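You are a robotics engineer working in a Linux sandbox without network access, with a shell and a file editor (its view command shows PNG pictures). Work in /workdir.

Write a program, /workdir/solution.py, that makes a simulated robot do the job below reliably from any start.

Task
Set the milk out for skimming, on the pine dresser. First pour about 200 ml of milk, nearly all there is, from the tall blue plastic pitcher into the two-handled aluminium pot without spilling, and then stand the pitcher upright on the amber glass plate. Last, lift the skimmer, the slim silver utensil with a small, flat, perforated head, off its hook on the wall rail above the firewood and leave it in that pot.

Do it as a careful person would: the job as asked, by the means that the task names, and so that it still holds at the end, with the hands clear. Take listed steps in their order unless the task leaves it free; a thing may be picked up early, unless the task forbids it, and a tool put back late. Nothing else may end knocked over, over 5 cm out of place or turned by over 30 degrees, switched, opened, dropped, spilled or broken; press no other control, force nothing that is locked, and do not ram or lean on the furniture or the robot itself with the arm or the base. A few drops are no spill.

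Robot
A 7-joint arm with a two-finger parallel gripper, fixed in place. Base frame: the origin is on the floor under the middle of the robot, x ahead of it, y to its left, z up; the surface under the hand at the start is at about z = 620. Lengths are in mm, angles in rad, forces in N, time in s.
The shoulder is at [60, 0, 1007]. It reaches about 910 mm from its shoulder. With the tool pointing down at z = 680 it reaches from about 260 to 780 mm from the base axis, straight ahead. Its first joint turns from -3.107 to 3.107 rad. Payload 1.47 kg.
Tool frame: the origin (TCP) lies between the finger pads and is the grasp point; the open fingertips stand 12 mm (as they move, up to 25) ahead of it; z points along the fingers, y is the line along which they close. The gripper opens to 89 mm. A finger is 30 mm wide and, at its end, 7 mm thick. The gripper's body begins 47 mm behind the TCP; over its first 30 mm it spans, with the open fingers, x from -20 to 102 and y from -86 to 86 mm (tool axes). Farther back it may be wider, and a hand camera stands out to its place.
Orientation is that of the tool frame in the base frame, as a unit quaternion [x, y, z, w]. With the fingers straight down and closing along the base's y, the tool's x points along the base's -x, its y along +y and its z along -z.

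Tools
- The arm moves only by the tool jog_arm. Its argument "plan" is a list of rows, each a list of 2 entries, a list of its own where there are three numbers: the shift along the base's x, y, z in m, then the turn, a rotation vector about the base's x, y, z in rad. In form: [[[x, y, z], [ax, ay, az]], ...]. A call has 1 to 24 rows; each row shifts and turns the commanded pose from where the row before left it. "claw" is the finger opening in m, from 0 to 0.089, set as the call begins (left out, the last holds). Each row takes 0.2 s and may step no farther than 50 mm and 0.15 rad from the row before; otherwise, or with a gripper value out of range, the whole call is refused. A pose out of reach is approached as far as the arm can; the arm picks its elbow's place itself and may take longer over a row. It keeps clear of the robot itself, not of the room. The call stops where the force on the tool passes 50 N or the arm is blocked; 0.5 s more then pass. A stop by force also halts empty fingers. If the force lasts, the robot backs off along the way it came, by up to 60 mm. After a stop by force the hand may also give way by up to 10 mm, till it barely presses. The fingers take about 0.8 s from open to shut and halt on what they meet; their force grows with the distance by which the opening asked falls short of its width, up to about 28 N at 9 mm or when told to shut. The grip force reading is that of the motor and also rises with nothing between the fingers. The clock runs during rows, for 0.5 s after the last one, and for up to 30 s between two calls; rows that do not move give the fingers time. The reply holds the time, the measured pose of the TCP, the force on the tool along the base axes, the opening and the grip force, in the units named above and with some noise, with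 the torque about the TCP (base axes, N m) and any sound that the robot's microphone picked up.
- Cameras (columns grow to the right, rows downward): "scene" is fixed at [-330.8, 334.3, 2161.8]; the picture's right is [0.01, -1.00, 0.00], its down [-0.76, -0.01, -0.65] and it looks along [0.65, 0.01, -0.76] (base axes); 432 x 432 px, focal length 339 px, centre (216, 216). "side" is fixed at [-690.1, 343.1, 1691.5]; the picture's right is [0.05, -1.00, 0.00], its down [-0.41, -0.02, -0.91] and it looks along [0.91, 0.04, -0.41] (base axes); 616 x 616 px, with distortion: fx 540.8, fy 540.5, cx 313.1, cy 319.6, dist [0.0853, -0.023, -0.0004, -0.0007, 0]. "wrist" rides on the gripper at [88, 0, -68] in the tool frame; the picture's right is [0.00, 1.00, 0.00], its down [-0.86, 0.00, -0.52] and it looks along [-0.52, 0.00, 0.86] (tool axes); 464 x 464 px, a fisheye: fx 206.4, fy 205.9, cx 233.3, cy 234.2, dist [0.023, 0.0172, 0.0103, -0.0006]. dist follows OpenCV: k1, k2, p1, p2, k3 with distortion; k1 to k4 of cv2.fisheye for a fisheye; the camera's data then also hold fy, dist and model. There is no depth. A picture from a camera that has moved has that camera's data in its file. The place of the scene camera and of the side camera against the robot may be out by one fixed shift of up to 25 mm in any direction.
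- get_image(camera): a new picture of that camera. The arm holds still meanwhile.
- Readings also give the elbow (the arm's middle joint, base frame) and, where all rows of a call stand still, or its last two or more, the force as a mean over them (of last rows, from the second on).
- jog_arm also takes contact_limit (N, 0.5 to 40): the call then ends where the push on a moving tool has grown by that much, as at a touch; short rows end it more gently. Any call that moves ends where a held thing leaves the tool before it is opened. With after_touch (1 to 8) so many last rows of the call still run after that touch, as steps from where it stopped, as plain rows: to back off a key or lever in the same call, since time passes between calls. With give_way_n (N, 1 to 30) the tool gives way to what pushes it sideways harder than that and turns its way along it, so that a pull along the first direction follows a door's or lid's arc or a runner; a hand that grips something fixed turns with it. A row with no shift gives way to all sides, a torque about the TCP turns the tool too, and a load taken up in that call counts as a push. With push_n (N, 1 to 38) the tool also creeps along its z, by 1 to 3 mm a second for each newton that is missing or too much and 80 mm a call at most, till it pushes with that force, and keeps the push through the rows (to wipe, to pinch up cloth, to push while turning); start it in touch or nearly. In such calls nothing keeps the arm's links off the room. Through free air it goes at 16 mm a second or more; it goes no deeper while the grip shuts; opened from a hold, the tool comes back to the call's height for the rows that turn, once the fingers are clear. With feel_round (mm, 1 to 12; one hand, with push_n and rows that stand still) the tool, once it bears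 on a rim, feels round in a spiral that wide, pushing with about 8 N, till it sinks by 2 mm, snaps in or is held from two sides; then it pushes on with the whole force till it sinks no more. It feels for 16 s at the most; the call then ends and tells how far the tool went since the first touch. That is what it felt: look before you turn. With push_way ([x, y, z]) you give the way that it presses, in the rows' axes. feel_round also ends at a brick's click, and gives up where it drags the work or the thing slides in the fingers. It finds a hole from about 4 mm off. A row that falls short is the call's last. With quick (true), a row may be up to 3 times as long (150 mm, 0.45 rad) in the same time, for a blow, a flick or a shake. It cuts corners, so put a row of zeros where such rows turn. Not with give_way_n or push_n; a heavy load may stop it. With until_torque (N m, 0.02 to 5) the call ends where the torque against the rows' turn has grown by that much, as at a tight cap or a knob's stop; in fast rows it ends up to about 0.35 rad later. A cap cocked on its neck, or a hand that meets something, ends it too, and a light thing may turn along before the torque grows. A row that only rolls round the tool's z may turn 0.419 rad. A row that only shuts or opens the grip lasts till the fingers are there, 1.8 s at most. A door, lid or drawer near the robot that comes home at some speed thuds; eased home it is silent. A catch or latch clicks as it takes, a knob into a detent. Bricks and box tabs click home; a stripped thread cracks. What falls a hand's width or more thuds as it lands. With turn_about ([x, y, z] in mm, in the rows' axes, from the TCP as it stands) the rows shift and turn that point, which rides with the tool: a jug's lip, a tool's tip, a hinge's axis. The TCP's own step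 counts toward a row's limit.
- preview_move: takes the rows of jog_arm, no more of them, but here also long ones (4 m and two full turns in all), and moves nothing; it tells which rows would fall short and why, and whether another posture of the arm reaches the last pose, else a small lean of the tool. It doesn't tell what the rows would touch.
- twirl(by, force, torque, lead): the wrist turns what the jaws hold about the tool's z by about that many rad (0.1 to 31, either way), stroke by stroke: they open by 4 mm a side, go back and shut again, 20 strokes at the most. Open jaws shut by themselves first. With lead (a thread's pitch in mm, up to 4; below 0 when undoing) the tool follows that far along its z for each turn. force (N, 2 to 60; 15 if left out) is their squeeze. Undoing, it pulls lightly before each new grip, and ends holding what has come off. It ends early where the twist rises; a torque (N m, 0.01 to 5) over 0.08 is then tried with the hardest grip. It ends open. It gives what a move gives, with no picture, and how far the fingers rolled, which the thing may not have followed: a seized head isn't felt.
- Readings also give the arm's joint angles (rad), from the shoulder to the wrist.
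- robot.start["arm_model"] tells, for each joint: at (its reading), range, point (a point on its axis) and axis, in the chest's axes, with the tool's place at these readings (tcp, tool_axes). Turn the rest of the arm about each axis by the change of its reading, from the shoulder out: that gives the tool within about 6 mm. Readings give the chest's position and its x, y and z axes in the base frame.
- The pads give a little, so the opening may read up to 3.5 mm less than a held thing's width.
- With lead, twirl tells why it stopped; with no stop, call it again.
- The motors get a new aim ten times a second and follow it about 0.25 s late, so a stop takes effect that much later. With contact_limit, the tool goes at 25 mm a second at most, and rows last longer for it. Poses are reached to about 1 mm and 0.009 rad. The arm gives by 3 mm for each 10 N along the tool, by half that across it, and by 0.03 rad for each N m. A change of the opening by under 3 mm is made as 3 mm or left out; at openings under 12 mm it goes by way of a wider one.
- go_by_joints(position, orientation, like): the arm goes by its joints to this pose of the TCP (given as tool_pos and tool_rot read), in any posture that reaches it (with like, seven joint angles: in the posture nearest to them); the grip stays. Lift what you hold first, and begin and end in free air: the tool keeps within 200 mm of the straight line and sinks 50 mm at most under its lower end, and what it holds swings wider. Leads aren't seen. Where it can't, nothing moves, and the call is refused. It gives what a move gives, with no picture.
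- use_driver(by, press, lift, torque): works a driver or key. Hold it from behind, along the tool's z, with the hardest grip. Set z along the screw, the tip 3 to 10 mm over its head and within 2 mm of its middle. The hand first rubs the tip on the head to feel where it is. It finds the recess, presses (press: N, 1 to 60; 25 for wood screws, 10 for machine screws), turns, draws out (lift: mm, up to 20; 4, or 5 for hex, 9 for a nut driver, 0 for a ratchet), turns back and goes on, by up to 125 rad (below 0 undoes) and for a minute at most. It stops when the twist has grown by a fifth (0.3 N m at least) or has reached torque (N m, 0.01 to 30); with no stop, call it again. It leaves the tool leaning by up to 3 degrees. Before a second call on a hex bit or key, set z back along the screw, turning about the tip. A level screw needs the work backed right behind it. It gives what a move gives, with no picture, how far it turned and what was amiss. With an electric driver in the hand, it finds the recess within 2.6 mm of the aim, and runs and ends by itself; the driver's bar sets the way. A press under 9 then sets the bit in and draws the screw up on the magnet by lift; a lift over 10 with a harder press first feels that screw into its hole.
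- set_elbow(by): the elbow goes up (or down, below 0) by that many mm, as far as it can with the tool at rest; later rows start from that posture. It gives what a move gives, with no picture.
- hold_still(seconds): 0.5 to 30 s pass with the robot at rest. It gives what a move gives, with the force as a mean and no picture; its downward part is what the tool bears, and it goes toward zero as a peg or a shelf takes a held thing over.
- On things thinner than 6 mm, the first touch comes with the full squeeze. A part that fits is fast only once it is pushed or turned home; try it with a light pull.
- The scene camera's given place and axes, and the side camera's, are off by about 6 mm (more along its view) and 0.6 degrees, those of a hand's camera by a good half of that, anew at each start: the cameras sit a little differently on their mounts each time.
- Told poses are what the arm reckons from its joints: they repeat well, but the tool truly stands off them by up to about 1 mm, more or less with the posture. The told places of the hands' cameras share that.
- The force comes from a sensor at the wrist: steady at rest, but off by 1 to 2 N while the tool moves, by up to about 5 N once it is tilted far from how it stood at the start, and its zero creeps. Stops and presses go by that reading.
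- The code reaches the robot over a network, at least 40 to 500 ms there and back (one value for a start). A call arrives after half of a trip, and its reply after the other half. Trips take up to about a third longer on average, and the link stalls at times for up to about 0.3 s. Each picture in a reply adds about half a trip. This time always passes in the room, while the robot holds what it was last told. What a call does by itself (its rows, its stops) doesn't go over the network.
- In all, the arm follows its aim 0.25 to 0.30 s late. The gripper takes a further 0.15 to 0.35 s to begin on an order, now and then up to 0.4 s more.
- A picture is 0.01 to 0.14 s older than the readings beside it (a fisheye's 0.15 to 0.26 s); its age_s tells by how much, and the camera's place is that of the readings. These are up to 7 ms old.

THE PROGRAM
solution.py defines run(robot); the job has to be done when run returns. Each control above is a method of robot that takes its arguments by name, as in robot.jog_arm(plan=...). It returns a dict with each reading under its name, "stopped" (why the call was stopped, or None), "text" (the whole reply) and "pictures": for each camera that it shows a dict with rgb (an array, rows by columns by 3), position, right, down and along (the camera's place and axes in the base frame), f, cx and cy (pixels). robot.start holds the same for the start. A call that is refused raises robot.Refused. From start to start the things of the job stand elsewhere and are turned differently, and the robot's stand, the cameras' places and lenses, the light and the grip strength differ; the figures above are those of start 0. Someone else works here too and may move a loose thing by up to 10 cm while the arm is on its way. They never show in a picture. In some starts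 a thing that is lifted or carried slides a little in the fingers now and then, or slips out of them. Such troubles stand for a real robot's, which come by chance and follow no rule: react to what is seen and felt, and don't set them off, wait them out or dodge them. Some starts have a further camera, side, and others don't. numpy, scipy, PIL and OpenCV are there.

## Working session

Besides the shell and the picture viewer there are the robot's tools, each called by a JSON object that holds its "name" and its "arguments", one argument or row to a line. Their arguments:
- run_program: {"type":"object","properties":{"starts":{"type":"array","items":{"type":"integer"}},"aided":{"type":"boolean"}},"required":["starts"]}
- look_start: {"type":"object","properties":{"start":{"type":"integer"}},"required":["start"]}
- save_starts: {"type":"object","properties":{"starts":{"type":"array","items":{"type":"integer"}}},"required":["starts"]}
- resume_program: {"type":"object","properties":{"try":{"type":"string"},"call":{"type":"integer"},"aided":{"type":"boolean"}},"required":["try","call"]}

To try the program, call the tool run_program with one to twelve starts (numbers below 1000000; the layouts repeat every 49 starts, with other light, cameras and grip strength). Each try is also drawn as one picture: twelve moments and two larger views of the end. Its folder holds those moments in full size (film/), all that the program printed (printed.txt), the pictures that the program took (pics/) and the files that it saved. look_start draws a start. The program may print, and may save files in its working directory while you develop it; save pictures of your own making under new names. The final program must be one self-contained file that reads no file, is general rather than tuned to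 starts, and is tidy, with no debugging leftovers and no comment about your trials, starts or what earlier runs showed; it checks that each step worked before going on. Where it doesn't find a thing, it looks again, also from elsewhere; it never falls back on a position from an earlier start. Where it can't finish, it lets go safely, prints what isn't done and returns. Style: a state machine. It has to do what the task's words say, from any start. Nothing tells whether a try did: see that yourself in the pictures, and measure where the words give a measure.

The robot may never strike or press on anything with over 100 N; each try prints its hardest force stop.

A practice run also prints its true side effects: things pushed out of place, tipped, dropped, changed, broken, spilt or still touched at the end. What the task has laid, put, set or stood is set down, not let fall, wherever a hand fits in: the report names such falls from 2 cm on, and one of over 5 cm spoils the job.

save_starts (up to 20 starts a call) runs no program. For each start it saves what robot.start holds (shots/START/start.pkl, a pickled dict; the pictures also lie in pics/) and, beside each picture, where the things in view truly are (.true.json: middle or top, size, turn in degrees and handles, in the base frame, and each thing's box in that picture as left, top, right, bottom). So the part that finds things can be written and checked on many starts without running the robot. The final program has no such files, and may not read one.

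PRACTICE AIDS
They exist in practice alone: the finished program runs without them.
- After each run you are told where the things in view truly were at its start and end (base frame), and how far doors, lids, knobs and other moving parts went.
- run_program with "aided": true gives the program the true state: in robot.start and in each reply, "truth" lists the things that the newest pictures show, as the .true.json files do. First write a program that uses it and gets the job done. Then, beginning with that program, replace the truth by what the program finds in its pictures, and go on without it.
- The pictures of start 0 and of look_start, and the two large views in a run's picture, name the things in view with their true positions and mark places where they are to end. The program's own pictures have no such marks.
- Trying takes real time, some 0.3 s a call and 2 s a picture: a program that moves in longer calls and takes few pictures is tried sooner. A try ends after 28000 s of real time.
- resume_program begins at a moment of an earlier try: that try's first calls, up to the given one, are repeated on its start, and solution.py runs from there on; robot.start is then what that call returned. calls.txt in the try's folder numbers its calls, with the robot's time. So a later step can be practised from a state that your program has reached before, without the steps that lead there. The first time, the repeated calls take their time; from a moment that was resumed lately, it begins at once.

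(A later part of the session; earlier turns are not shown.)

```bash
cd /workdir && cat src/60_job.py
```

```text
# ---------------------------------------------------------------- the job

MILK_ML, NEWTON_PER_ML = 200.0, 0.0101
WEIGH_TILT, BRIM_TILT, LAST_TILT = 55.0, 64.0, 98.0
# About how much milk (ml) stays in the pitcher at a tilt (degrees).
TILTS, MILK_KEPT = np.array([(69, 235), (74, 165), (79, 98), (82, 63), (84, 43), (86, 26), (87, 19), (89, 10),
                             (LAST_TILT, 0)], float).T
POUR, STAND, SKIMMER = "pour the milk", "stand the pitcher on the plate", "leave the skimmer in the pot"
GRIP_FINDERS = {"pitcher": held_pitcher, "skimmer": held_skimmer}
MAX_FAILURES, MAX_STATES = 8, 150


class Job:
    """A state machine: each state is a method that does one step, checks it and names the next."""

    def __init__(self, robot):
        self.robot, self.arm, self.home = robot, Arm(robot), Arm(robot)
        self.kitchen = Kitchen(ArmModel(robot.start))
        self.planner = self.kitchen.planner
        # What is held, by which grip the ways are planned, and which grip was last seen.
        self.holding = self.grip = self.seen = self.twist = None
        self.pouring = self.fill = self.full_load = None
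        self.poured, self.to_pour = 0.0, MILK_ML
        self.to_do = [POUR, STAND, SKIMMER]

    def run(self):
        state, failures = self.look_around, Counter()
        for _ in range(MAX_STATES):
            step = len(self.to_do)
            self.planner.whim = 1.5 * failures[step]
            try:
                state = state()
            except (Trouble, self.robot.Refused) as trouble:
                print(f"{state.__name__}: {trouble}")
                failures[step] += 1
                state = self.recover if failures[step] < MAX_FAILURES else None
            if not state:
                break
        self.let_go()
        print("not done: " + "; ".join(self.to_do) if self.to_do else "done", f"(about {self.poured:.0f} ml poured)")

    # ---- moving and looking

    def plan(self, ways, what):
        """The best way to do a step; ways(pose) gives the step from that pose of the tool.

        An empty hand goes by way of the ready pose if the step is easier from another posture.
        """
        kitchen = self.kitchen
        best = self.planner.best(self.arm.joints, ways(self.arm.pose))
        if not self.holding and (not best or best.cost > 12):
            other = self.planner.best(self.arm.joints, kitchen.afresh(ways(kitchen.ready)))
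            if other and (not best or other.cost + 3 < best.cost):
                self.take_posture(kitchen.ready, other.posture)
                return other
        if not best:
            raise NoWay(f"no clear way {what}")
        return best

    def take_posture(self, pose, joints):
        """Takes the empty hand to a place in the open, and there gives the arm this posture."""
        goals = [pointing(pose.p, self.kitchen.toward(turn), rad(30)) for turn in (30, -30, 90)]
        way = self.planner.best(self.arm.joints, self.kitchen.travels(self.arm.pose, goals))
        if not way:
            raise NoWay("no clear way into the open")
        self.arm.follow(way.legs[0][1:])
        self.arm.take_posture(pose, joints)

    def views_from(self, viewpoints):
        """A view from each viewpoint that the empty hand can reach; a viewpoint is a choice of poses."""
        for poses in viewpoints:
            try:
                way = self.plan(partial(self.kitchen.travels, goals=poses), "to look")
            except NoWay:
                continue
            self.arm.follow(way.legs[0][1:], claw=0.089)
            yield self.arm.look()

    def views_down_at(self, place, heights):
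        """Views from above this place, as nearly as the shelves allow."""
        room = self.kitchen.room
        spot = room(np.minimum(room.inv()(place), (180, np.inf, np.inf)))
        hands = [pointing((0, 0, 0), azimuth(spot - self.kitchen.model.shoulder) + rad(turn), rad(lean))
                 for turn, lean in itertools.product((0, -35, 35, -70), (32, 45))]
        return self.views_from([hand.shifted(level(spot, TOP + height) - hand(CAMERA_AT)) for hand in hands]
                               for height in heights)

    def pot_has_moved(self, views):
        """Whether these views show the pot clearly elsewhere and not where it was; its place is then taken as it is seen."""
        known = Pose(self.kitchen.pot.p)
        if self.holding == "pitcher":
            views = [view.without(self.held(PITCHER_HULL)) for view in views]

        def sightings(least):
            return [pot for view in views if (pot := find_pot([view], known, (115, 115), least))]

        if any(apart(pot.p, known.p) < 10 for pot in sightings(0.2)) or not (seen := sightings(0.4)):
            return False
        self.kitchen.pot = seen[0]
        return True

    def check_pot(self, views):
        if self.pot_has_moved(views):
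            raise Trouble("the pot is not where it was")

    # ---- holding

    @property
    def held(self):
        """The pose of the thing in the fingers."""
        return self.arm.pose @ self.grip.inv()

    def grasp(self, thing, grip, goal):
        self.arm.follow([goal], 10.0, contact_limit=6)
        self.arm.settle(goal)
        self.arm.set_opening(0)
        self.holding, self.grip = thing, grip
        self.check_hold()
        self.grip = self.seen = GRIP_FINDERS[thing](self.arm.look(), grip, just_gripped=True) or grip

    def holds(self):
        return 9.0 < self.arm.opening < 24.0 if self.holding == "skimmer" else 1.5 < self.arm.opening < 15.0

    def check_hold(self):
        if not self.holds():
            raise Trouble(f"the {self.holding} is not in the fingers, they stand {self.arm.opening:.1f} mm apart")

    def release(self, *away):
        self.arm.set_opening(40)
        self.holding = self.pouring = None
        if away:
            self.arm.follow(away, 12.0)

    def has_slid(self, view):
        """Whether the held thing has moved in the fingers; the grip is then taken as it is seen."""
        self.check_hold()
        points, least = (PITCHER_POINTS, 10) if self.holding == "pitcher" else (SKIMMER_POINTS, 12)
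        self.seen = GRIP_FINDERS[self.holding](view, self.grip)
        if not self.seen:
            raise Trouble(f"the {self.holding} is not seen in the fingers")
        shift = np.linalg.norm(self.seen.inv()(points) - self.grip.inv()(points), axis=1).max()
        if shift < least:
            return False
        print(f"the {self.holding} has slid in the fingers by up to {shift:.0f} mm")
        self.grip = self.seen
        if self.holding == "pitcher" and not is_secure(self.grip):
            raise Trouble("the pitcher is about to slip out")
        return True

    def carry(self, path, stretch):
        """Takes the held thing along the path and looks at it after each stretch; False once it has slid."""
        for goal in path:
            if self.arm.is_at(goal, 3.0, 0.03):
                continue
            p, R = densify([self.arm.pose, goal], stretch, stretch / 160)
            for pose in map(Pose, p[1:], R[1:]):
                self.arm.follow([pose], 22.0)
                if self.has_slid(self.arm.look()):
                    return False
        return True

    def lower(self, path, beyond):
        """Lowers the held thing by feel along the path and up to beyond (mm) under its end; whether it has touched."""
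        untouched = self.arm.attempt([*path, path[-1].shifted(-beyond * UP)], 2.5, 0.02, contact_limit=2.5)
        self.check_hold()
        return not untouched

    def set_down(self, leg, early, late=14):
        """Stands the pitcher at the leg's goal, or up to early (mm) over or late under it, and lets go."""
        _, goal, away = leg
        pitcher = goal @ self.grip.inv()
        if not self.lower([goal], late):
            raise Trouble("the pitcher has found nothing to rest on")
        if self.arm.pose.p[2] > goal.p[2] + early:
            self.kitchen.obstacles.append(Drum(pitcher.p, -100, 30, TOP, TOP + early))
            raise Trouble("the pitcher has met something on its way down")
        self.kitchen.pitcher = pitcher
        self.release(away)

    def tip(self, tilt, every=4.0, **options):
        """Tips the pitcher to this tilt, by so many degrees a row, or back."""
        self.arm.follow(self.pouring.path(self.grip, tilt_of(self.held), tilt, every)[1:], 20.0, 0.08, **options)
        if tilt == 0:
            self.pouring = None

    def skimmer_over_pot(self):
        return apart(self.held(HEAD_MIDDLE), self.kitchen.pot.p) < POT_R

    def skimmer_height(self):
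        """How high the held skimmer's lowest point is over the dresser."""
        return self.held(SKIMMER_POINTS)[:, 2].min() - TOP

    # ---- states: getting to know the place

    def look_around(self):
        """Calibrates the wrist camera on the fingers, and finds the dresser roughly and then from close by."""
        kitchen, arm, home, pictures = self.kitchen, self.arm, self.home, self.robot.start["pictures"]
        ways = [Option(abs(turn - 55) / 20, [path]) for turn in (55, 30, 80, 110)
                for path in turns(arm.pose, pointing(home.pose.p, rad(turn), rad(35)))]
        arm.follow(self.plan(lambda start: Step(ways, [Rules([], ())]), "to look around").legs[0][1:], claw=0.089)
        shots = [(pictures["wrist"], home.pose, home.opening), arm.shot()]
        error = arm.errors["wrist"] = find_mount_error(shots)
        first, down = (View(picture, error, tool, opening) for picture, tool, opening in shots)
        self.planner.room = guess_room([first, down] + [View(pictures[name]) for name in arm.fixed_cameras])
        viewpoints = ([pointing(kitchen.room((100, y, 1400)), kitchen.toward(turn), rad(lean))
                       for turn, lean in itertools.product((10, -15, 35), (95, 80))] for y in (-170, -330, 0))
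        for view in self.views_from(viewpoints):
            if room := find_room(view, down, kitchen.room):
                self.planner.room = room
                for _, joints in self.planner.rank(home.joints, kitchen.travels(home.pose, [kitchen.ready]))[:1]:
                    kitchen.postures = [kitchen.model.swivelled(joints, by) for by in (0.0, 0.8, 1.5)]
                    return self.survey
        raise Trouble("the dresser is not found")

    def survey(self):
        """Finds the pitcher, the pot and the plate, and goes on with the first step that is not done."""
        kitchen, views = self.kitchen, []
        viewpoints = ([pointing(kitchen.room((x, y, 1200)), kitchen.toward(turn), rad(lean))
                       for turn, lean in ((20, 32), (45, 32), (70, 32), (0, 32), (45, 45))]
                      for x, y in ((10, 260), (90, 130), (40, 420), (110, 300), (0, 60)))
        for view in self.views_from(viewpoints):
            views.append(view)
            if len(views) > 1 and self.take_stock(views):
                break
        else:
            raise Trouble("the pot, the plate and the upright pitcher are not all seen")
        if POUR in self.to_do:
            return self.take_by_rim
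        on_plate = apart(kitchen.pitcher.p, kitchen.plate) < 22
        self.to_do = [SKIMMER] if on_plate else [STAND, SKIMMER]
        return self.take_skimmer if on_plate else self.take_by_handle

    def take_stock(self, views):
        """Notes where these views show the things, if they show them all; the fixed cameras are calibrated on them."""
        kitchen, arm = self.kitchen, self.arm
        room = refine_room(views, kitchen.room)
        pitcher, pot = find_pitcher(views, room, kitchen.plate, kitchen.pitcher), find_pot(views, *on_dresser(room))
        if not (pitcher and pot):
            return False
        plate = find_plate([view.without(pitcher(PITCHER_HULL), pot(POT_HULL)) for view in views], *on_dresser(room))
        if plate is None:
            return False
        self.planner.room, kitchen.pitcher, kitchen.pot, kitchen.plate = room, pitcher, pot, plate
        for name in arm.fixed_cameras:
            if name not in arm.errors:
                pictures = self.robot.start["pictures"][name], arm.picture(name)
                arm.errors[name] = find_camera_error([View(picture) for picture in pictures], room, pitcher, pot)
        return True

    def sight_pitcher(self):
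        """Finds the pitcher and its handle from above."""
        kitchen = self.kitchen
        for view in self.views_down_at(kitchen.pitcher.p, (390, 440)):
            if seen := find_pitcher([view], kitchen.room, kitchen.plate, kitchen.pitcher):
                moved, kitchen.pitcher = apart(seen.p, kitchen.pitcher.p), seen
                if moved > 30:
                    break
                return
        raise Trouble("the pitcher is not seen where it was")

    def take_pitcher(self, plan, opening):
        """Goes up to the pitcher, sees that it is still there, and grips it."""
        kitchen = self.kitchen
        self.arm.follow(plan.legs[0][1:], claw=opening / 1000)
        view = self.arm.look()
        seen = find_pitcher([view], kitchen.room, kitchen.plate, kitchen.pitcher)
        if not seen or apart(seen.p, kitchen.pitcher.p) > 9:
            kitchen.pitcher = seen or kitchen.pitcher
            raise Trouble("the pitcher is not seen where it was")
        self.check_pot([view.without(seen(PITCHER_HULL))])
        self.grasp("pitcher", plan.info, plan.legs[1][1])

    # ---- states: the milk

    def take_by_rim(self):
        kitchen, to_pour = self.kitchen, POUR in self.to_do
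        self.sight_pitcher()
        ways = partial(kitchen.rim_grips, sequel=kitchen.pours if to_pour else kitchen.set_downs)
        self.take_pitcher(self.plan(ways, "to take the pitcher by its rim"), 50)
        return self.bring_to_pot if to_pour else self.set_aside

    def bring_to_pot(self):
        """Brings the pitcher over the pot, tipped but not yet running, and weighs it there."""
        if self.pouring:
            self.tip(0)
        plan = self.plan(partial(self.kitchen.pours, grip=self.grip), "to pour")
        if not self.carry(plan.legs[0][1:], 80.0):
            return self.bring_to_pot
        self.check_pot(self.arm.fixed_views())
        self.pouring = plan.info
        for tilt in (20, 40, WEIGH_TILT):
            self.tip(tilt)
            if self.has_slid(self.arm.look()):
                return self.bring_to_pot
        self.full_load = self.arm.load() + self.poured * NEWTON_PER_ML
        return self.pour

    def pour(self):
        """Tips the pitcher till only the surplus stays in it; the tilt reached and the weight tell how much has gone."""
        view = self.arm.look()
        if self.has_slid(view):
            return self.bring_to_pot
        self.check_pot(self.arm.fixed_views())
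        self.grip = self.seen
        self.fill = self.fill or np.clip(milk_in(view, self.held) or 1.1 * MILK_ML, MILK_ML, 1.25 * MILK_ML)
        tilt = np.interp(self.fill - self.to_pour, MILK_KEPT[::-1], TILTS[::-1])
        self.tip(BRIM_TILT)
        self.tip(tilt, 0.6)
        self.arm.wait(4.0)
        tipped, self.poured = self.arm.pose, MILK_ML
        self.tip(WEIGH_TILT)
        by_weight = (self.full_load - self.arm.load()) / NEWTON_PER_ML
        self.has_slid(self.arm.look())
        by_tilt = self.fill - np.interp(tilt_of(tipped @ self.seen.inv()), TILTS, MILK_KEPT)
        self.poured = (by_tilt + by_weight) / 2
        print(f"of {self.fill:.0f} ml, {by_tilt:.0f} are poured by the tilt and {by_weight:.0f} by weight")
        if self.poured < MILK_ML - 10 and tilt < LAST_TILT:
            self.to_pour = by_tilt + MILK_ML - self.poured
            return self.pour
        self.to_do.remove(POUR)
        return self.set_aside

    # ---- states: the pitcher

    def set_aside(self):
        """Stands the pitcher on the open dresser, turned so that its handle can be taken."""
        if self.pouring:
            self.tip(0)
            self.has_slid(self.arm.look())
        plan = self.plan(partial(self.kitchen.set_downs, grip=self.grip), "to set the pitcher aside")
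        if not self.carry(plan.legs[0][1:], 80.0):
            return self.set_aside
        self.set_down(plan.legs[1], 14)
        return self.take_by_handle

    def take_by_handle(self):
        self.sight_pitcher()
        try:
            plan = self.plan(partial(self.kitchen.handle_grips, pitcher=self.kitchen.pitcher), "to the handle")
        except NoWay:
            return self.take_by_rim
        self.take_pitcher(plan, 45)
        return self.stand_on_plate

    def stand_on_plate(self):
        kitchen = self.kitchen
        plan = self.plan(partial(kitchen.stands, grip=self.grip), "to the plate")
        if not self.carry(plan.legs[0][1:], 45.0):
            return self.stand_on_plate
        view = self.arm.look().without(self.held(PITCHER_HULL), kitchen.pot(POT_HULL))
        plate = find_plate([view], Pose(kitchen.plate), (115, 115))
        if plate is not None and apart(plate, kitchen.plate) > 18:
            kitchen.plate = plate
            return self.stand_on_plate
        self.set_down(plan.legs[1], 12)
        return self.survey

    # ---- states: the skimmer

    def sight_skimmer(self):
        """Finds the skimmer among the things on the rail."""
        kitchen, room = self.kitchen, self.kitchen.room
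        viewpoints = ([pointing(room((x, y, z)), kitchen.toward(-10), rad(lean)) for lean in (100, 88, 76)]
                      for x, y, z in ((170, -470, 1440), (130, -350, 1420), (150, -600, 1420), (210, -520, 1460)))
        for view in self.views_from(viewpoints):
            ahead = room @ Pose((RAIL_X, room.inv()(view.at)[1], SKIMMER_TIP))
            if seen := find_skimmer(view, ahead, (4, 260), by_head=True):
                kitchen.skimmer = seen
                return
        raise Trouble("the skimmer is not seen on the rail")

    def take_skimmer(self):
        kitchen = self.kitchen
        self.take_posture(self.home.pose, self.home.joints)
        self.sight_skimmer()
        plan = self.plan(kitchen.skimmer_grips, "to take the skimmer")
        approach = kitchen.skimmer.inv() @ plan.legs[1][1]
        for standoff, step in ((70, 30.0), (20, 12.0)):
            self.arm.follow([backed(kitchen.skimmer @ approach, standoff)], step, claw=0.06)
            seen = find_skimmer(self.arm.look(), kitchen.skimmer, (14, 14), by_head=False)
            if not seen:
                raise Trouble("the skimmer is not seen ahead of the fingers")
            kitchen.skimmer = seen
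        self.twist = approach @ plan.info.inv()
        self.grasp("skimmer", plan.info, kitchen.skimmer @ approach)
        kitchen.skimmer = self.held @ self.twist.inv()
        return self.unhook

    def unhook(self):
        if not self.arm.attempt(self.kitchen.unhooking(self.twist @ self.grip)[1:], 6.0, 0.04, contact_limit=6):
            self.hang_back()
            raise Trouble("the skimmer has not come freely off its hook")
        self.has_slid(self.arm.look())
        return self.bring_skimmer

    def bring_skimmer(self):
        """Takes the skimmer over the pot, lowers it till it leans on the rim, and lets go."""
        kitchen = self.kitchen
        try:
            plan = self.plan(partial(kitchen.insertions, grip=self.grip), "to the pot")
        except NoWay:
            self.hang_back()
            raise
        if not self.carry(plan.legs[0][1:], 300.0) or self.pot_has_moved(self.arm.fixed_views()):
            return self.bring_skimmer
        (_, inside, near), (_, rest, *away) = plan.legs[1:]
        self.arm.follow([inside], 15.0, 0.06, contact_limit=4)
        if not self.lower([near, rest], 14):
            self.has_slid(self.arm.look())
        if not self.skimmer_over_pot() or self.skimmer_height() > POT_FLOOR + 40:
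            raise Trouble("the skimmer has not come down on the pot's floor")
        kitchen.note_skimmer(azimuth(plan.info.R[:, 2]))
        self.release()
        self.arm.attempt(away, 12.0)
        return self.check_skimmer

    def check_skimmer(self):
        for view in self.views_down_at(self.kitchen.pot.p, (500, 580, 440)):
            pot = find_pot([view], Pose(self.kitchen.pot.p), (115, 115))
            if pot and skimmer_in_pot(view, pot):
                self.to_do.remove(SKIMMER)
                return None
        print("the skimmer is not seen in the pot")
        return None

    # ---- states: when a step has not worked

    def recover(self):
        """Gets what is held into safety, or backs away if the fingers are empty, to look at everything again."""
        if not (self.holding and self.holds()):
            self.release()
            if way := self.planner.best(self.arm.joints, self.kitchen.retreats(self.arm.pose)):
                self.arm.attempt(way.legs[0][1:], 12.0, contact_limit=8)
            return self.survey if self.kitchen.postures else self.look_around
        if self.holding == "pitcher":
            return self.put_down
        self.arm.attempt([self.arm.pose.shifted(max(0.0, POT_H + 25 - self.skimmer_height()) * UP)], 10.0, contact_limit=8)
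        self.has_slid(self.arm.look())
        self.pot_has_moved(self.arm.fixed_views())
        return self.bring_skimmer

    def put_down(self):
        """Stands the pitcher on the dresser close by, by touch."""
        with suppress(Trouble):
            self.has_slid(self.arm.look())
        if self.pouring:
            self.tip(0, contact_limit=8)
        plan = self.plan(partial(self.kitchen.set_downs, grip=self.grip, for_handle=False), "to put the pitcher down")
        self.arm.follow(plan.legs[0][1:], 15.0, 0.08)
        self.set_down(plan.legs[1], 30, 50)
        return self.survey

    def hang_back(self):
        """Takes the skimmer back onto its hook, the way it came off, and lets go if the hook bears it."""
        off_hook = self.kitchen.unhooking(self.twist @ self.grip)
        distances = [np.linalg.norm(pose.p - self.arm.pose.p) for pose in off_hook]
        way_back = off_hook[int(np.argmin(distances))::-1]
        if min(distances) > 50:
            ways = partial(self.kitchen.travels, goals=way_back[:1], load=self.grip.inv()(SKIMMER_POINTS))
            self.arm.follow(self.plan(ways, "back to the rail").legs[0][1:], 22.0)
        self.arm.attempt(way_back, 6.0, 0.04, contact_limit=8)
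        if self.arm.attempt([self.arm.pose.shifted(-25 * UP)], 2.5, contact_limit=2.5):
            self.arm.attempt(off_hook[-1:], 6.0, 0.04, contact_limit=8)
            raise Trouble("the skimmer has missed its hook")
        self.release(backed(self.arm.pose, 70))

    def let_go(self):
        """Leaves what is still held in a safe place, or failing that where it comes to rest below."""
        with suppress(Trouble, self.robot.Refused):
            if self.holding == "pitcher" and self.holds():
                self.put_down()
            elif self.holding and self.holds() and not self.skimmer_over_pot():
                self.hang_back()
        if self.holding:
            self.arm.attempt([Pose(level(self.arm.pose.p, TOP), self.arm.pose.R)], 4.0, contact_limit=3)
            self.release()
            self.arm.attempt([backed(self.arm.pose, 60)], 10.0, contact_limit=8)


def run(robot):
    Job(robot).run()
```

```bash
cd /workdir && cat src/10_geometry.py src/20_planner.py src/40_arm.py
```

```text
import copy
import itertools
import math
from collections import Counter, namedtuple
from contextlib import suppress
from functools import partial

import cv2
import numpy as np
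from scipy import ndimage
from scipy.spatial.transform import Rotation

UP = np.array([0.0, 0.0, 1.0])

# The things of the job (mm).
TOP = 865.0
PITCHER_R, PITCHER_H, BORE_R, BORE_FLOOR = 52.0, 140.0, 48.0, 5.0
HANDLE_OUT, HANDLE_TOP, HANDLE_BOTTOM = 82.0, 118.0, 38.0
POT_R, POT_H, POT_FLOOR = 75.0, 130.0, 4.0
PLATE_R, PLATE_H, PLATE_FLOOR = 106.0, 25.0, 5.0
SKIMMER_TIP, SKIMMER_RING, SKIMMER_HEAD_R, BAR_TOP = 1277.0, 1615.0, 45.0, 318.0
# How far the skimmer's bar lies ahead of the TCP when it is held.
BAR_DEPTH = 8.0

# The furniture as boxes (low corner, high corner) in the room's frame: x runs toward the wall,
# y along it to the left, and the origin lies on the floor under the dresser's right front corner.
DRESSER = ((0, 0, 0), (465, 1500, TOP))
WALL = ((474, -3000, 0), (900, 3000, 3000))
SHELVES = ((274, 15, 1172), (474, 1500, 2200))
UTENSILS = ((370, -1300, 1250), (474, -220, 1700))
STOVE = ((-250, -2000, 0), (474, -600, 900))
FIREWOOD = ((0, -600, 0), (474, 0, 760))
RAIL_X = 402.0


def unit(v):
    v = np.asarray(v, float)
    return v / np.linalg.norm(v, axis=-1, keepdims=True)


def heading(angle):
    """The level unit vector of this azimuth."""
    angle = np.asarray(angle, float)
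    return np.stack([np.cos(angle), np.sin(angle), np.zeros_like(angle)], -1)


def azimuth(v):
    return math.atan2(v[1], v[0])


def tilt_of(pose):
    """How far the z of this pose leans from the vertical, in degrees."""
    return math.degrees(math.acos(np.clip(pose.R[2, 2], -1, 1)))


def wrap(angle):
    return (angle + np.pi) % (2 * np.pi) - np.pi


def rad(degrees):
    return np.radians(degrees)


class Pose:
    """A rigid transform; a @ b composes, a(points) maps points."""

    def __init__(self, p=(0, 0, 0), R=np.eye(3)):
        self.p, self.R = np.array(p, float), np.array(R, float)

    def __matmul__(self, other):
        return Pose(self.p + self.R @ other.p, self.R @ other.R)

    def __call__(self, points):
        return np.asarray(points, float) @ self.R.T + self.p

    def inv(self):
        return Pose(-self.R.T @ self.p, self.R.T)

    def shifted(self, by):
        return Pose(self.p + by, self.R)

    def turn_to(self, other):
        return Rotation.from_matrix(other.R @ self.R.T).as_rotvec()


def yawed(p, yaw, pitch=0.0):
    """The pose at p that is turned by yaw about the vertical and then tips its z toward its x."""
    c, s, cp, sp = math.cos(yaw), math.sin(yaw), math.cos(pitch), math.sin(pitch)
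    return Pose(p, [[c * cp, -s, c * sp], [s * cp, c, s * sp], [-sp, 0, cp]])


def pointing(p, yaw, lean):
    """The tool at p, leaning from straight down toward the azimuth yaw, its camera on top."""
    return yawed(p, yaw + np.pi, lean - np.pi)


def densify(poses, step=40.0, turn=0.12):
    """Positions and orientations in small steps along straight lines through these poses."""
    ps, Rs = [poses[0].p[None]], [poses[0].R[None]]
    for a, b in zip(poses, poses[1:]):
        w = a.turn_to(b)
        n = max(1, math.ceil(max(np.linalg.norm(b.p - a.p) / step, np.linalg.norm(w) / turn)))
        t = np.arange(1, n + 1)[:, None] / n
        ps.append(a.p + t * (b.p - a.p))
        Rs.append(Rotation.from_rotvec(t * w).as_matrix() @ a.R)
    return np.concatenate(ps), np.concatenate(Rs)


def ring(radius, z, count):
    return radius * heading(np.arange(count) * 2 * np.pi / count) + z * UP


def level(p, z):
    return np.array([p[0], p[1], z], float)


def apart(a, b):
    """The level distance between two points."""
    return math.hypot(a[0] - b[0], a[1] - b[1])


# The pitcher's frame stands in the middle of its foot, with x toward the handle. The skimmer's
# stands at the tip of its head, with z along the bar and x toward the wall as it hangs.
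HANDLE_LINE = np.array([(r, 0, HANDLE_TOP) for r in (56, 63, 70, 77)]
                       + [(HANDLE_OUT, 0, z) for z in range(112, 40, -10)]
                       + [(r, 0, HANDLE_BOTTOM) for r in (77, 70, 63, 56)], float)
PITCHER_POINTS = np.concatenate([ring(PITCHER_R, z, 12) for z in (0, 45, 80, 110, PITCHER_H)]
                                + [HANDLE_LINE[3:13:3] + (5, 0, 0)])
SKIMMER_POINTS = np.concatenate([ring(SKIMMER_HEAD_R, 0, 8)[:, [2, 0, 1]] + SKIMMER_HEAD_R * UP,
                                 np.arange(120, 360, 38)[:, None] * UP])


# ---------------------------------------------------------------- the arm's model and its paths

HAND_BALLS = np.array([
    (0, 0, 5, 22), (0, 32, -38, 22), (0, -32, -38, 22), (0, 24, -75, 33), (0, -24, -75, 33),
    (0, 14, -115, 40), (0, -14, -115, 40), (-40, 0, -110, 30), (88, 0, -85, 27), (58, 0, -115, 18),
    (0, 0, -160, 42), (0, 0, -205, 44), (0, 0, -255, 50)], float)
OPEN_HAND_BALLS = np.vstack([HAND_BALLS, (0, 50, 0, 18), (0, -50, 0, 18), (0, 66, -42, 22), (0, -66, -42, 22)])
WRIST_BACK, WRIST_R = 260.0, 130.0
FURNITURE = (DRESSER, WALL, SHELVES, UTENSILS, STOVE, FIREWOOD)
# The least gaps for the robot and for its load, and the least way left to a joint's limit.
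LEAST, IMPOSSIBLE = np.array([5.0, 4.0, 0.04]), 1000.0

# An upright tube (solid if its inner radius is negative).
Drum = namedtuple("Drum", "centre inner outer low high")
MAST = [Drum(np.array([-115.0, 175.0]), -100, 12, 700, 1520), Drum(np.array([-85.0, 182.0]), -100, 75, 1520, 1590)]
# What one leg of a path has to keep clear of, and with what: the hand's spheres and a load's points.
Rules = namedtuple("Rules", "drums boxes balls load", defaults=(FURNITURE, HAND_BALLS, np.empty((0, 3))))
# One way to do a step: a cost of its own, its legs (lists of poses), what else describes it, and the
# posture that the arm has to take for it first.
Option = namedtuple("Option", "cost legs info posture", defaults=(None, None))
# The ways to do a step, the rules of their legs, and a function that gives the step after an option.
Step = namedtuple("Step", "options rules sequel", defaults=(None,))


def box_distance(points, box):
    low, high = np.array(box, float)
    out = np.abs(points - (low + high) / 2) - (high - low) / 2
    return np.linalg.norm(np.maximum(out, 0), axis=-1) + np.minimum(out.max(-1), 0)


def drum_distance(points, drum):
    radius = np.linalg.norm(points[..., :2] - drum.centre[:2], axis=-1)
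    side = np.maximum(radius - drum.outer, drum.inner - radius)
    above = np.maximum(points[..., 2] - drum.high, drum.low - points[..., 2])
    return np.hypot(np.maximum(side, 0), np.maximum(above, 0)) + np.minimum(np.maximum(side, above), 0)


def nearness(gap, load_gap):
    """The cost of passing obstacles at these distances with the robot and with its load."""
    return ((np.maximum(0, 40 - gap) / 12) ** 2 + (np.maximum(0, 16 - load_gap) / 5) ** 2
            + IMPOSSIBLE * ((gap < LEAST[0]) | (load_gap < LEAST[1])))


class ArmModel:
    """Kinematics of the arm, for many postures at once."""

    def __init__(self, start):
        model, chest = start["arm_model"], np.array(start["chest position"], float)
        self.at, self.limits = np.array(model["at"]), np.array(model["range"])
        self.points, self.axes = np.array(model["point"]) + chest, unit(model["axis"])
        self.tcp = np.array(model["tcp"]) + chest
        self.tool = Rotation.from_matrix(np.array(model["tool_axes"]).T).as_matrix()
        self.shoulder = self.points[0]
        self.cross = np.array([np.cross(a, np.eye(3)).T for a in self.axes])

    def forward(self, q):
        """The tool's positions and orientations, and the joints' points and axes."""
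        R, shift = np.tile(np.eye(3), (len(q), 1, 1)), np.zeros((len(q), 3))
        points, axes = np.empty((len(q), 7, 3)), np.empty((len(q), 7, 3))
        for i, K in enumerate(self.cross):
            points[:, i], axes[:, i] = R @ self.points[i] + shift, R @ self.axes[i]
            angle = (q[:, i] - self.at[i])[:, None, None]
            R = R @ (np.eye(3) + np.sin(angle) * K + (1 - np.cos(angle)) * (K @ K))
            shift = points[:, i] - R @ self.points[i]
        return R @ self.tcp + shift, R @ self.tool, points, axes

    def jacobian(self, q):
        p, R, points, axes = self.forward(q)
        return p, R, np.concatenate([np.cross(axes, p[:, None] - points) / 1000, axes], 2)

    def step_toward(self, q, p_aim, R_aim):
        """One least-motion step of the joints toward these poses, and how far off they were."""
        p, R, J = self.jacobian(q)
        turn = Rotation.from_matrix(R_aim @ R.transpose(0, 2, 1)).as_rotvec()
        error = np.concatenate([(p_aim - p) / 1000, turn], 1)
        gain = np.linalg.solve(J.transpose(0, 2, 1) @ J + 2e-5 * np.eye(6), error[..., None])
        dq = (J @ gain)[..., 0]
        dq /= np.maximum(1, np.abs(dq).max(1, keepdims=True) / 0.5)
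        return q + dq, np.linalg.norm(error[:, :3], axis=1) * 1000

    def swivelled(self, q, by):
        """The posture that holds the tool as q does, with the elbow swung round by about this much."""
        q = q[None]
        for _ in range(6):
            p, R, J = self.jacobian(q)
            free = np.linalg.svd(J[0].T)[2][-1]
            q = q + by / 6 * free * np.sign(free[0])
            for _ in range(3):
                q, _ = self.step_toward(q, p, R)
        return q[0]

    def balls(self, q, extra):
        """Spheres that cover the arm beyond the shoulder, and spheres that ride with the tool."""
        p, R, points, axes = self.forward(q)
        elbow, wrist = points[:, 3], points[:, 5]
        links = [(elbow, 75), ((elbow + points[:, 1]) / 2, 70), (wrist, 48),
                 (wrist + 50 * axes[:, 5], 45), (wrist - 50 * axes[:, 5], 45),
                 (wrist - 90 * axes[:, 4], 58), (wrist - 180 * axes[:, 4], 56), (wrist - 270 * axes[:, 4], 60)]
        riding = p[:, None] + extra[:, :3] @ R.transpose(0, 2, 1)
        centres = np.concatenate([np.stack([c for c, _ in links], 1), riding], 1)
        return centres, np.concatenate([[r for _, r in links], extra[:, 3]])


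def turns(a, b):
    """Straight paths from a to b, turning the short way and, in a wide turn, the long way too."""
    w = a.turn_to(b)
    angle = np.linalg.norm(w)
    if angle < 1.0:
        return [[a, b]]
    back = w * (1 - 2 * np.pi / angle)
    via = [Pose(a.p + t * (b.p - a.p), Rotation.from_rotvec(t * back).as_matrix() @ a.R) for t in (1 / 3, 2 / 3)]
    return [[a, b], [a, *via, b]]


class Planner:
    """Follows candidate paths with the arm's model and rates their clearance and ease.

    With a whim, chance adds up to that much to each cost, so that a step is not tried twice in the same way.
    """

    def __init__(self, model, room):
        self.model, self.room = model, room
        self.whim, self.random = 0.0, np.random.default_rng(0)

    def clearance(self, points, rules):
        local = self.room.inv()(points)
        return np.min([box_distance(local, b) for b in rules.boxes]
                      + [drum_distance(points, d) for d in rules.drums + MAST], 0)

    def margins(self, q, rules):
        """For each posture: the gaps that the robot and its load leave, and the way left to a joint's limit."""
        centres, radii = self.model.balls(q, np.vstack([rules.balls, rules.load @ np.eye(3, 4)]))
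        gaps = self.clearance(centres, rules) - radii
        to_limit = np.minimum(q - self.model.limits[:, 0], self.model.limits[:, 1] - q)
        return np.column_stack([part.min(1, initial=1000) for part in (gaps[:, radii > 0], gaps[:, radii == 0], to_limit)])

    def rate(self, q, paths, rules, first_leg):
        """The cost and the last posture of each path, begun in the postures q; a first leg may begin in a tight spot."""
        dense = [densify(path, 30.0, 0.1) for path in paths]
        steps, q = np.array([len(p) for p, _ in dense]), q.copy()
        grace = np.maximum(0, 2 * LEAST - self.margins(q, rules)) if first_leg else np.zeros((len(q), 3))
        least, failed = np.full((len(q), 3), np.inf), np.zeros(len(q), bool)
        speed, travel = np.zeros((2, len(q)))
        for k in range(1, steps.max()):
            on = np.flatnonzero((steps > k) & ~failed)
            if not len(on):
                break
            p_aim, R_aim = (np.array([dense[i][part][k] for i in on]) for part in (0, 1))
            new = q[on]
            for _ in range(4):
                new, off = self.model.step_toward(new, p_aim, R_aim)
            moved = np.abs(new - q[on]).max(1)
            q[on], speed[on], travel[on] = new, np.maximum(speed[on], moved), travel[on] + moved
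            least[on] = np.minimum(least[on], self.margins(new, rules) + grace[on] * max(0, 1.25 - k / 4))
            failed[on] = (least[on] < LEAST).any(1) | (off > 1.5)
        gap, load_gap, slack = least.T
        cost = (0.1 * travel + nearness(gap, load_gap)
                + (np.maximum(0, 0.4 - slack) / 0.14) ** 2 + (np.maximum(0, speed - 0.17) / 0.07) ** 2)
        return cost + IMPOSSIBLE * failed, q

    def crowding(self, poses, rules):
        """The cost of having the hand and its load in each of these poses, whatever the arm does."""
        p, R = np.array([pose.p for pose in poses])[:, None], np.array([pose.R.T for pose in poses])
        gap = (self.clearance(p + rules.balls[:, :3] @ R, rules) - rules.balls[:, 3]).min(1)
        gap = np.minimum(gap, np.maximum(6, drum_distance(p[:, 0] - WRIST_BACK * R[:, 2], MAST[0]) - WRIST_R))
        return nearness(gap, self.clearance(p + rules.load @ R, rules).min(1, initial=1000))

    def rank(self, q0, step):
        """The possible options of a step, cheapest first, each with its whole cost and its last posture."""
        options = step.options
        cost = np.array([o.cost for o in options]) + self.whim * self.random.random(len(options))
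        q = np.array([q0 if o.posture is None else o.posture for o in options])
        for leg, rules in enumerate(step.rules):
            on = np.flatnonzero(cost < IMPOSSIBLE)
            if len(on):
                more, q[on] = self.rate(q[on], [options[i].legs[leg] for i in on], rules, leg == 0)
                cost[on] += more
        return [(options[i]._replace(cost=cost[i]), q[i]) for i in np.argsort(cost) if cost[i] < IMPOSSIBLE]

    def best(self, q0, step):
        """The cheapest option of a step with the step after it counted in, or None."""
        best, tried = None, set()
        for option, q in self.rank(q0, step):
            if not step.sequel:
                return option
            if best and (best.cost < option.cost + 4 or len(tried) > 12) or len(tried) > 50:
                break
            if id(option.info) not in tried:
                tried.add(id(option.info))
                following = self.best(q, step.sequel(option))
                if following and (not best or option.cost + following.cost < best.cost):
                    best = option._replace(cost=option.cost + following.cost)
        return best

    def routes(self, a, b):
        """Paths from a to b: straight ones, ones that rise first, and ones by way of the open air in front of the wall."""
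        paths = turns(a, b) + [[a, *path] for path in turns(a.shifted(150 * UP), b)]
        middle = self.room.inv()((a.p + b.p) / 2)
        for x, rise, lean in itertools.product((40, 160), (0, 130), (25, 60)):
            p = self.room((x, middle[1], max(middle[2], 1200) + rise))
            via = pointing(p, azimuth(p - self.model.shoulder), rad(lean))
            paths += [first + [b] for first in turns(a, via)]
        return paths


# ---------------------------------------------------------------- the robot

STILL = [[0, 0, 0], [0, 0, 0]]


class Trouble(Exception):
    """A step has not worked."""


class NoWay(Trouble):
    """No clear path is found for a step."""


class Arm:
    """The robot's controls, with its latest readings and what is known of its cameras' errors."""

    def __init__(self, robot):
        self.robot, self.reply = robot, robot.start
        self.fixed_cameras, self.errors = [name for name in robot.start["pictures"] if name != "wrist"], {}

    @property
    def pose(self):
        return Pose(self.reply["tool_pos"], Rotation.from_quat(self.reply["tool_rot"]).as_matrix())

    @property
    def joints(self):
        return np.array(self.reply["joint angles"], float)

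    @property
    def opening(self):
        return self.reply["gripper_width"]

    def jog(self, rows, **options):
        """Sends the rows; False if the arm was stopped on its way."""
        for i in range(0, len(rows), 24):
            self.reply = self.robot.jog_arm(plan=rows[i:i + 24], **options)
            if self.reply["stopped"]:
                return False
        return True

    def attempt(self, path, step=40.0, turn=0.12, **options):
        """Moves through these poses, by at most step (mm) and turn (rad) a row; False if stopped."""
        p, R = densify([self.pose, *path], step, turn)
        spins = Rotation.from_matrix(R[1:] @ R[:-1].transpose(0, 2, 1)).as_rotvec()
        return self.jog([[d.tolist(), w.tolist()] for d, w in zip(np.diff(p, axis=0) / 1000, spins)], **options)

    def is_at(self, pose, mm, angle):
        return np.linalg.norm(self.pose.p - pose.p) < mm and np.linalg.norm(self.pose.turn_to(pose)) < angle

    def follow(self, path, step=40.0, turn=0.12, **options):
        if not self.attempt(path, step, turn, **options):
            raise Trouble(f"the arm was stopped: {self.reply['stopped']}")
        if not self.is_at(path[-1], 12.0, 0.06):
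            raise Trouble("the arm fell short of its goal")

    def settle(self, goal):
        """Takes out what is left of the error after a move."""
        if not self.is_at(goal, 0.8, 0.008):
            self.follow([goal], 10.0, 0.05)

    def take_posture(self, pose, joints):
        self.reply = self.robot.go_by_joints(position=pose.p.tolist(), like=joints.tolist(),
                                             orientation=Rotation.from_matrix(pose.R).as_quat().tolist())

    def set_opening(self, mm):
        self.jog([STILL] * 6, claw=mm / 1000)

    def wait(self, seconds):
        self.reply = self.robot.hold_still(seconds=seconds)

    def load(self):
        """The downward force on the tool. Its offset changes with each move, so many are averaged."""
        forces = []
        for i in range(16):
            if not self.jog([[[0, 0, 0.004 * (-1) ** i], [0, 0, 0]]] + [STILL] * 3):
                raise Trouble(f"the weighing was stopped: {self.reply['stopped']}")
            forces.append(-self.reply.get("mean force", self.reply["wrist_force"])[2])
        return float(np.mean(forces))

    def picture(self, camera):
        return self.robot.get_image(camera=camera)["pictures"][camera]

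    def shot(self):
        """A picture of the wrist camera with the arm at rest, the tool's pose and the opening."""
        self.wait(0.5)
        return self.picture("wrist"), self.pose, self.opening

    def look(self):
        picture, tool, opening = self.shot()
        return View(picture, self.errors["wrist"], tool, opening)

    def fixed_views(self):
        return [View(self.picture(name), self.errors[name]) for name in self.fixed_cameras]
```

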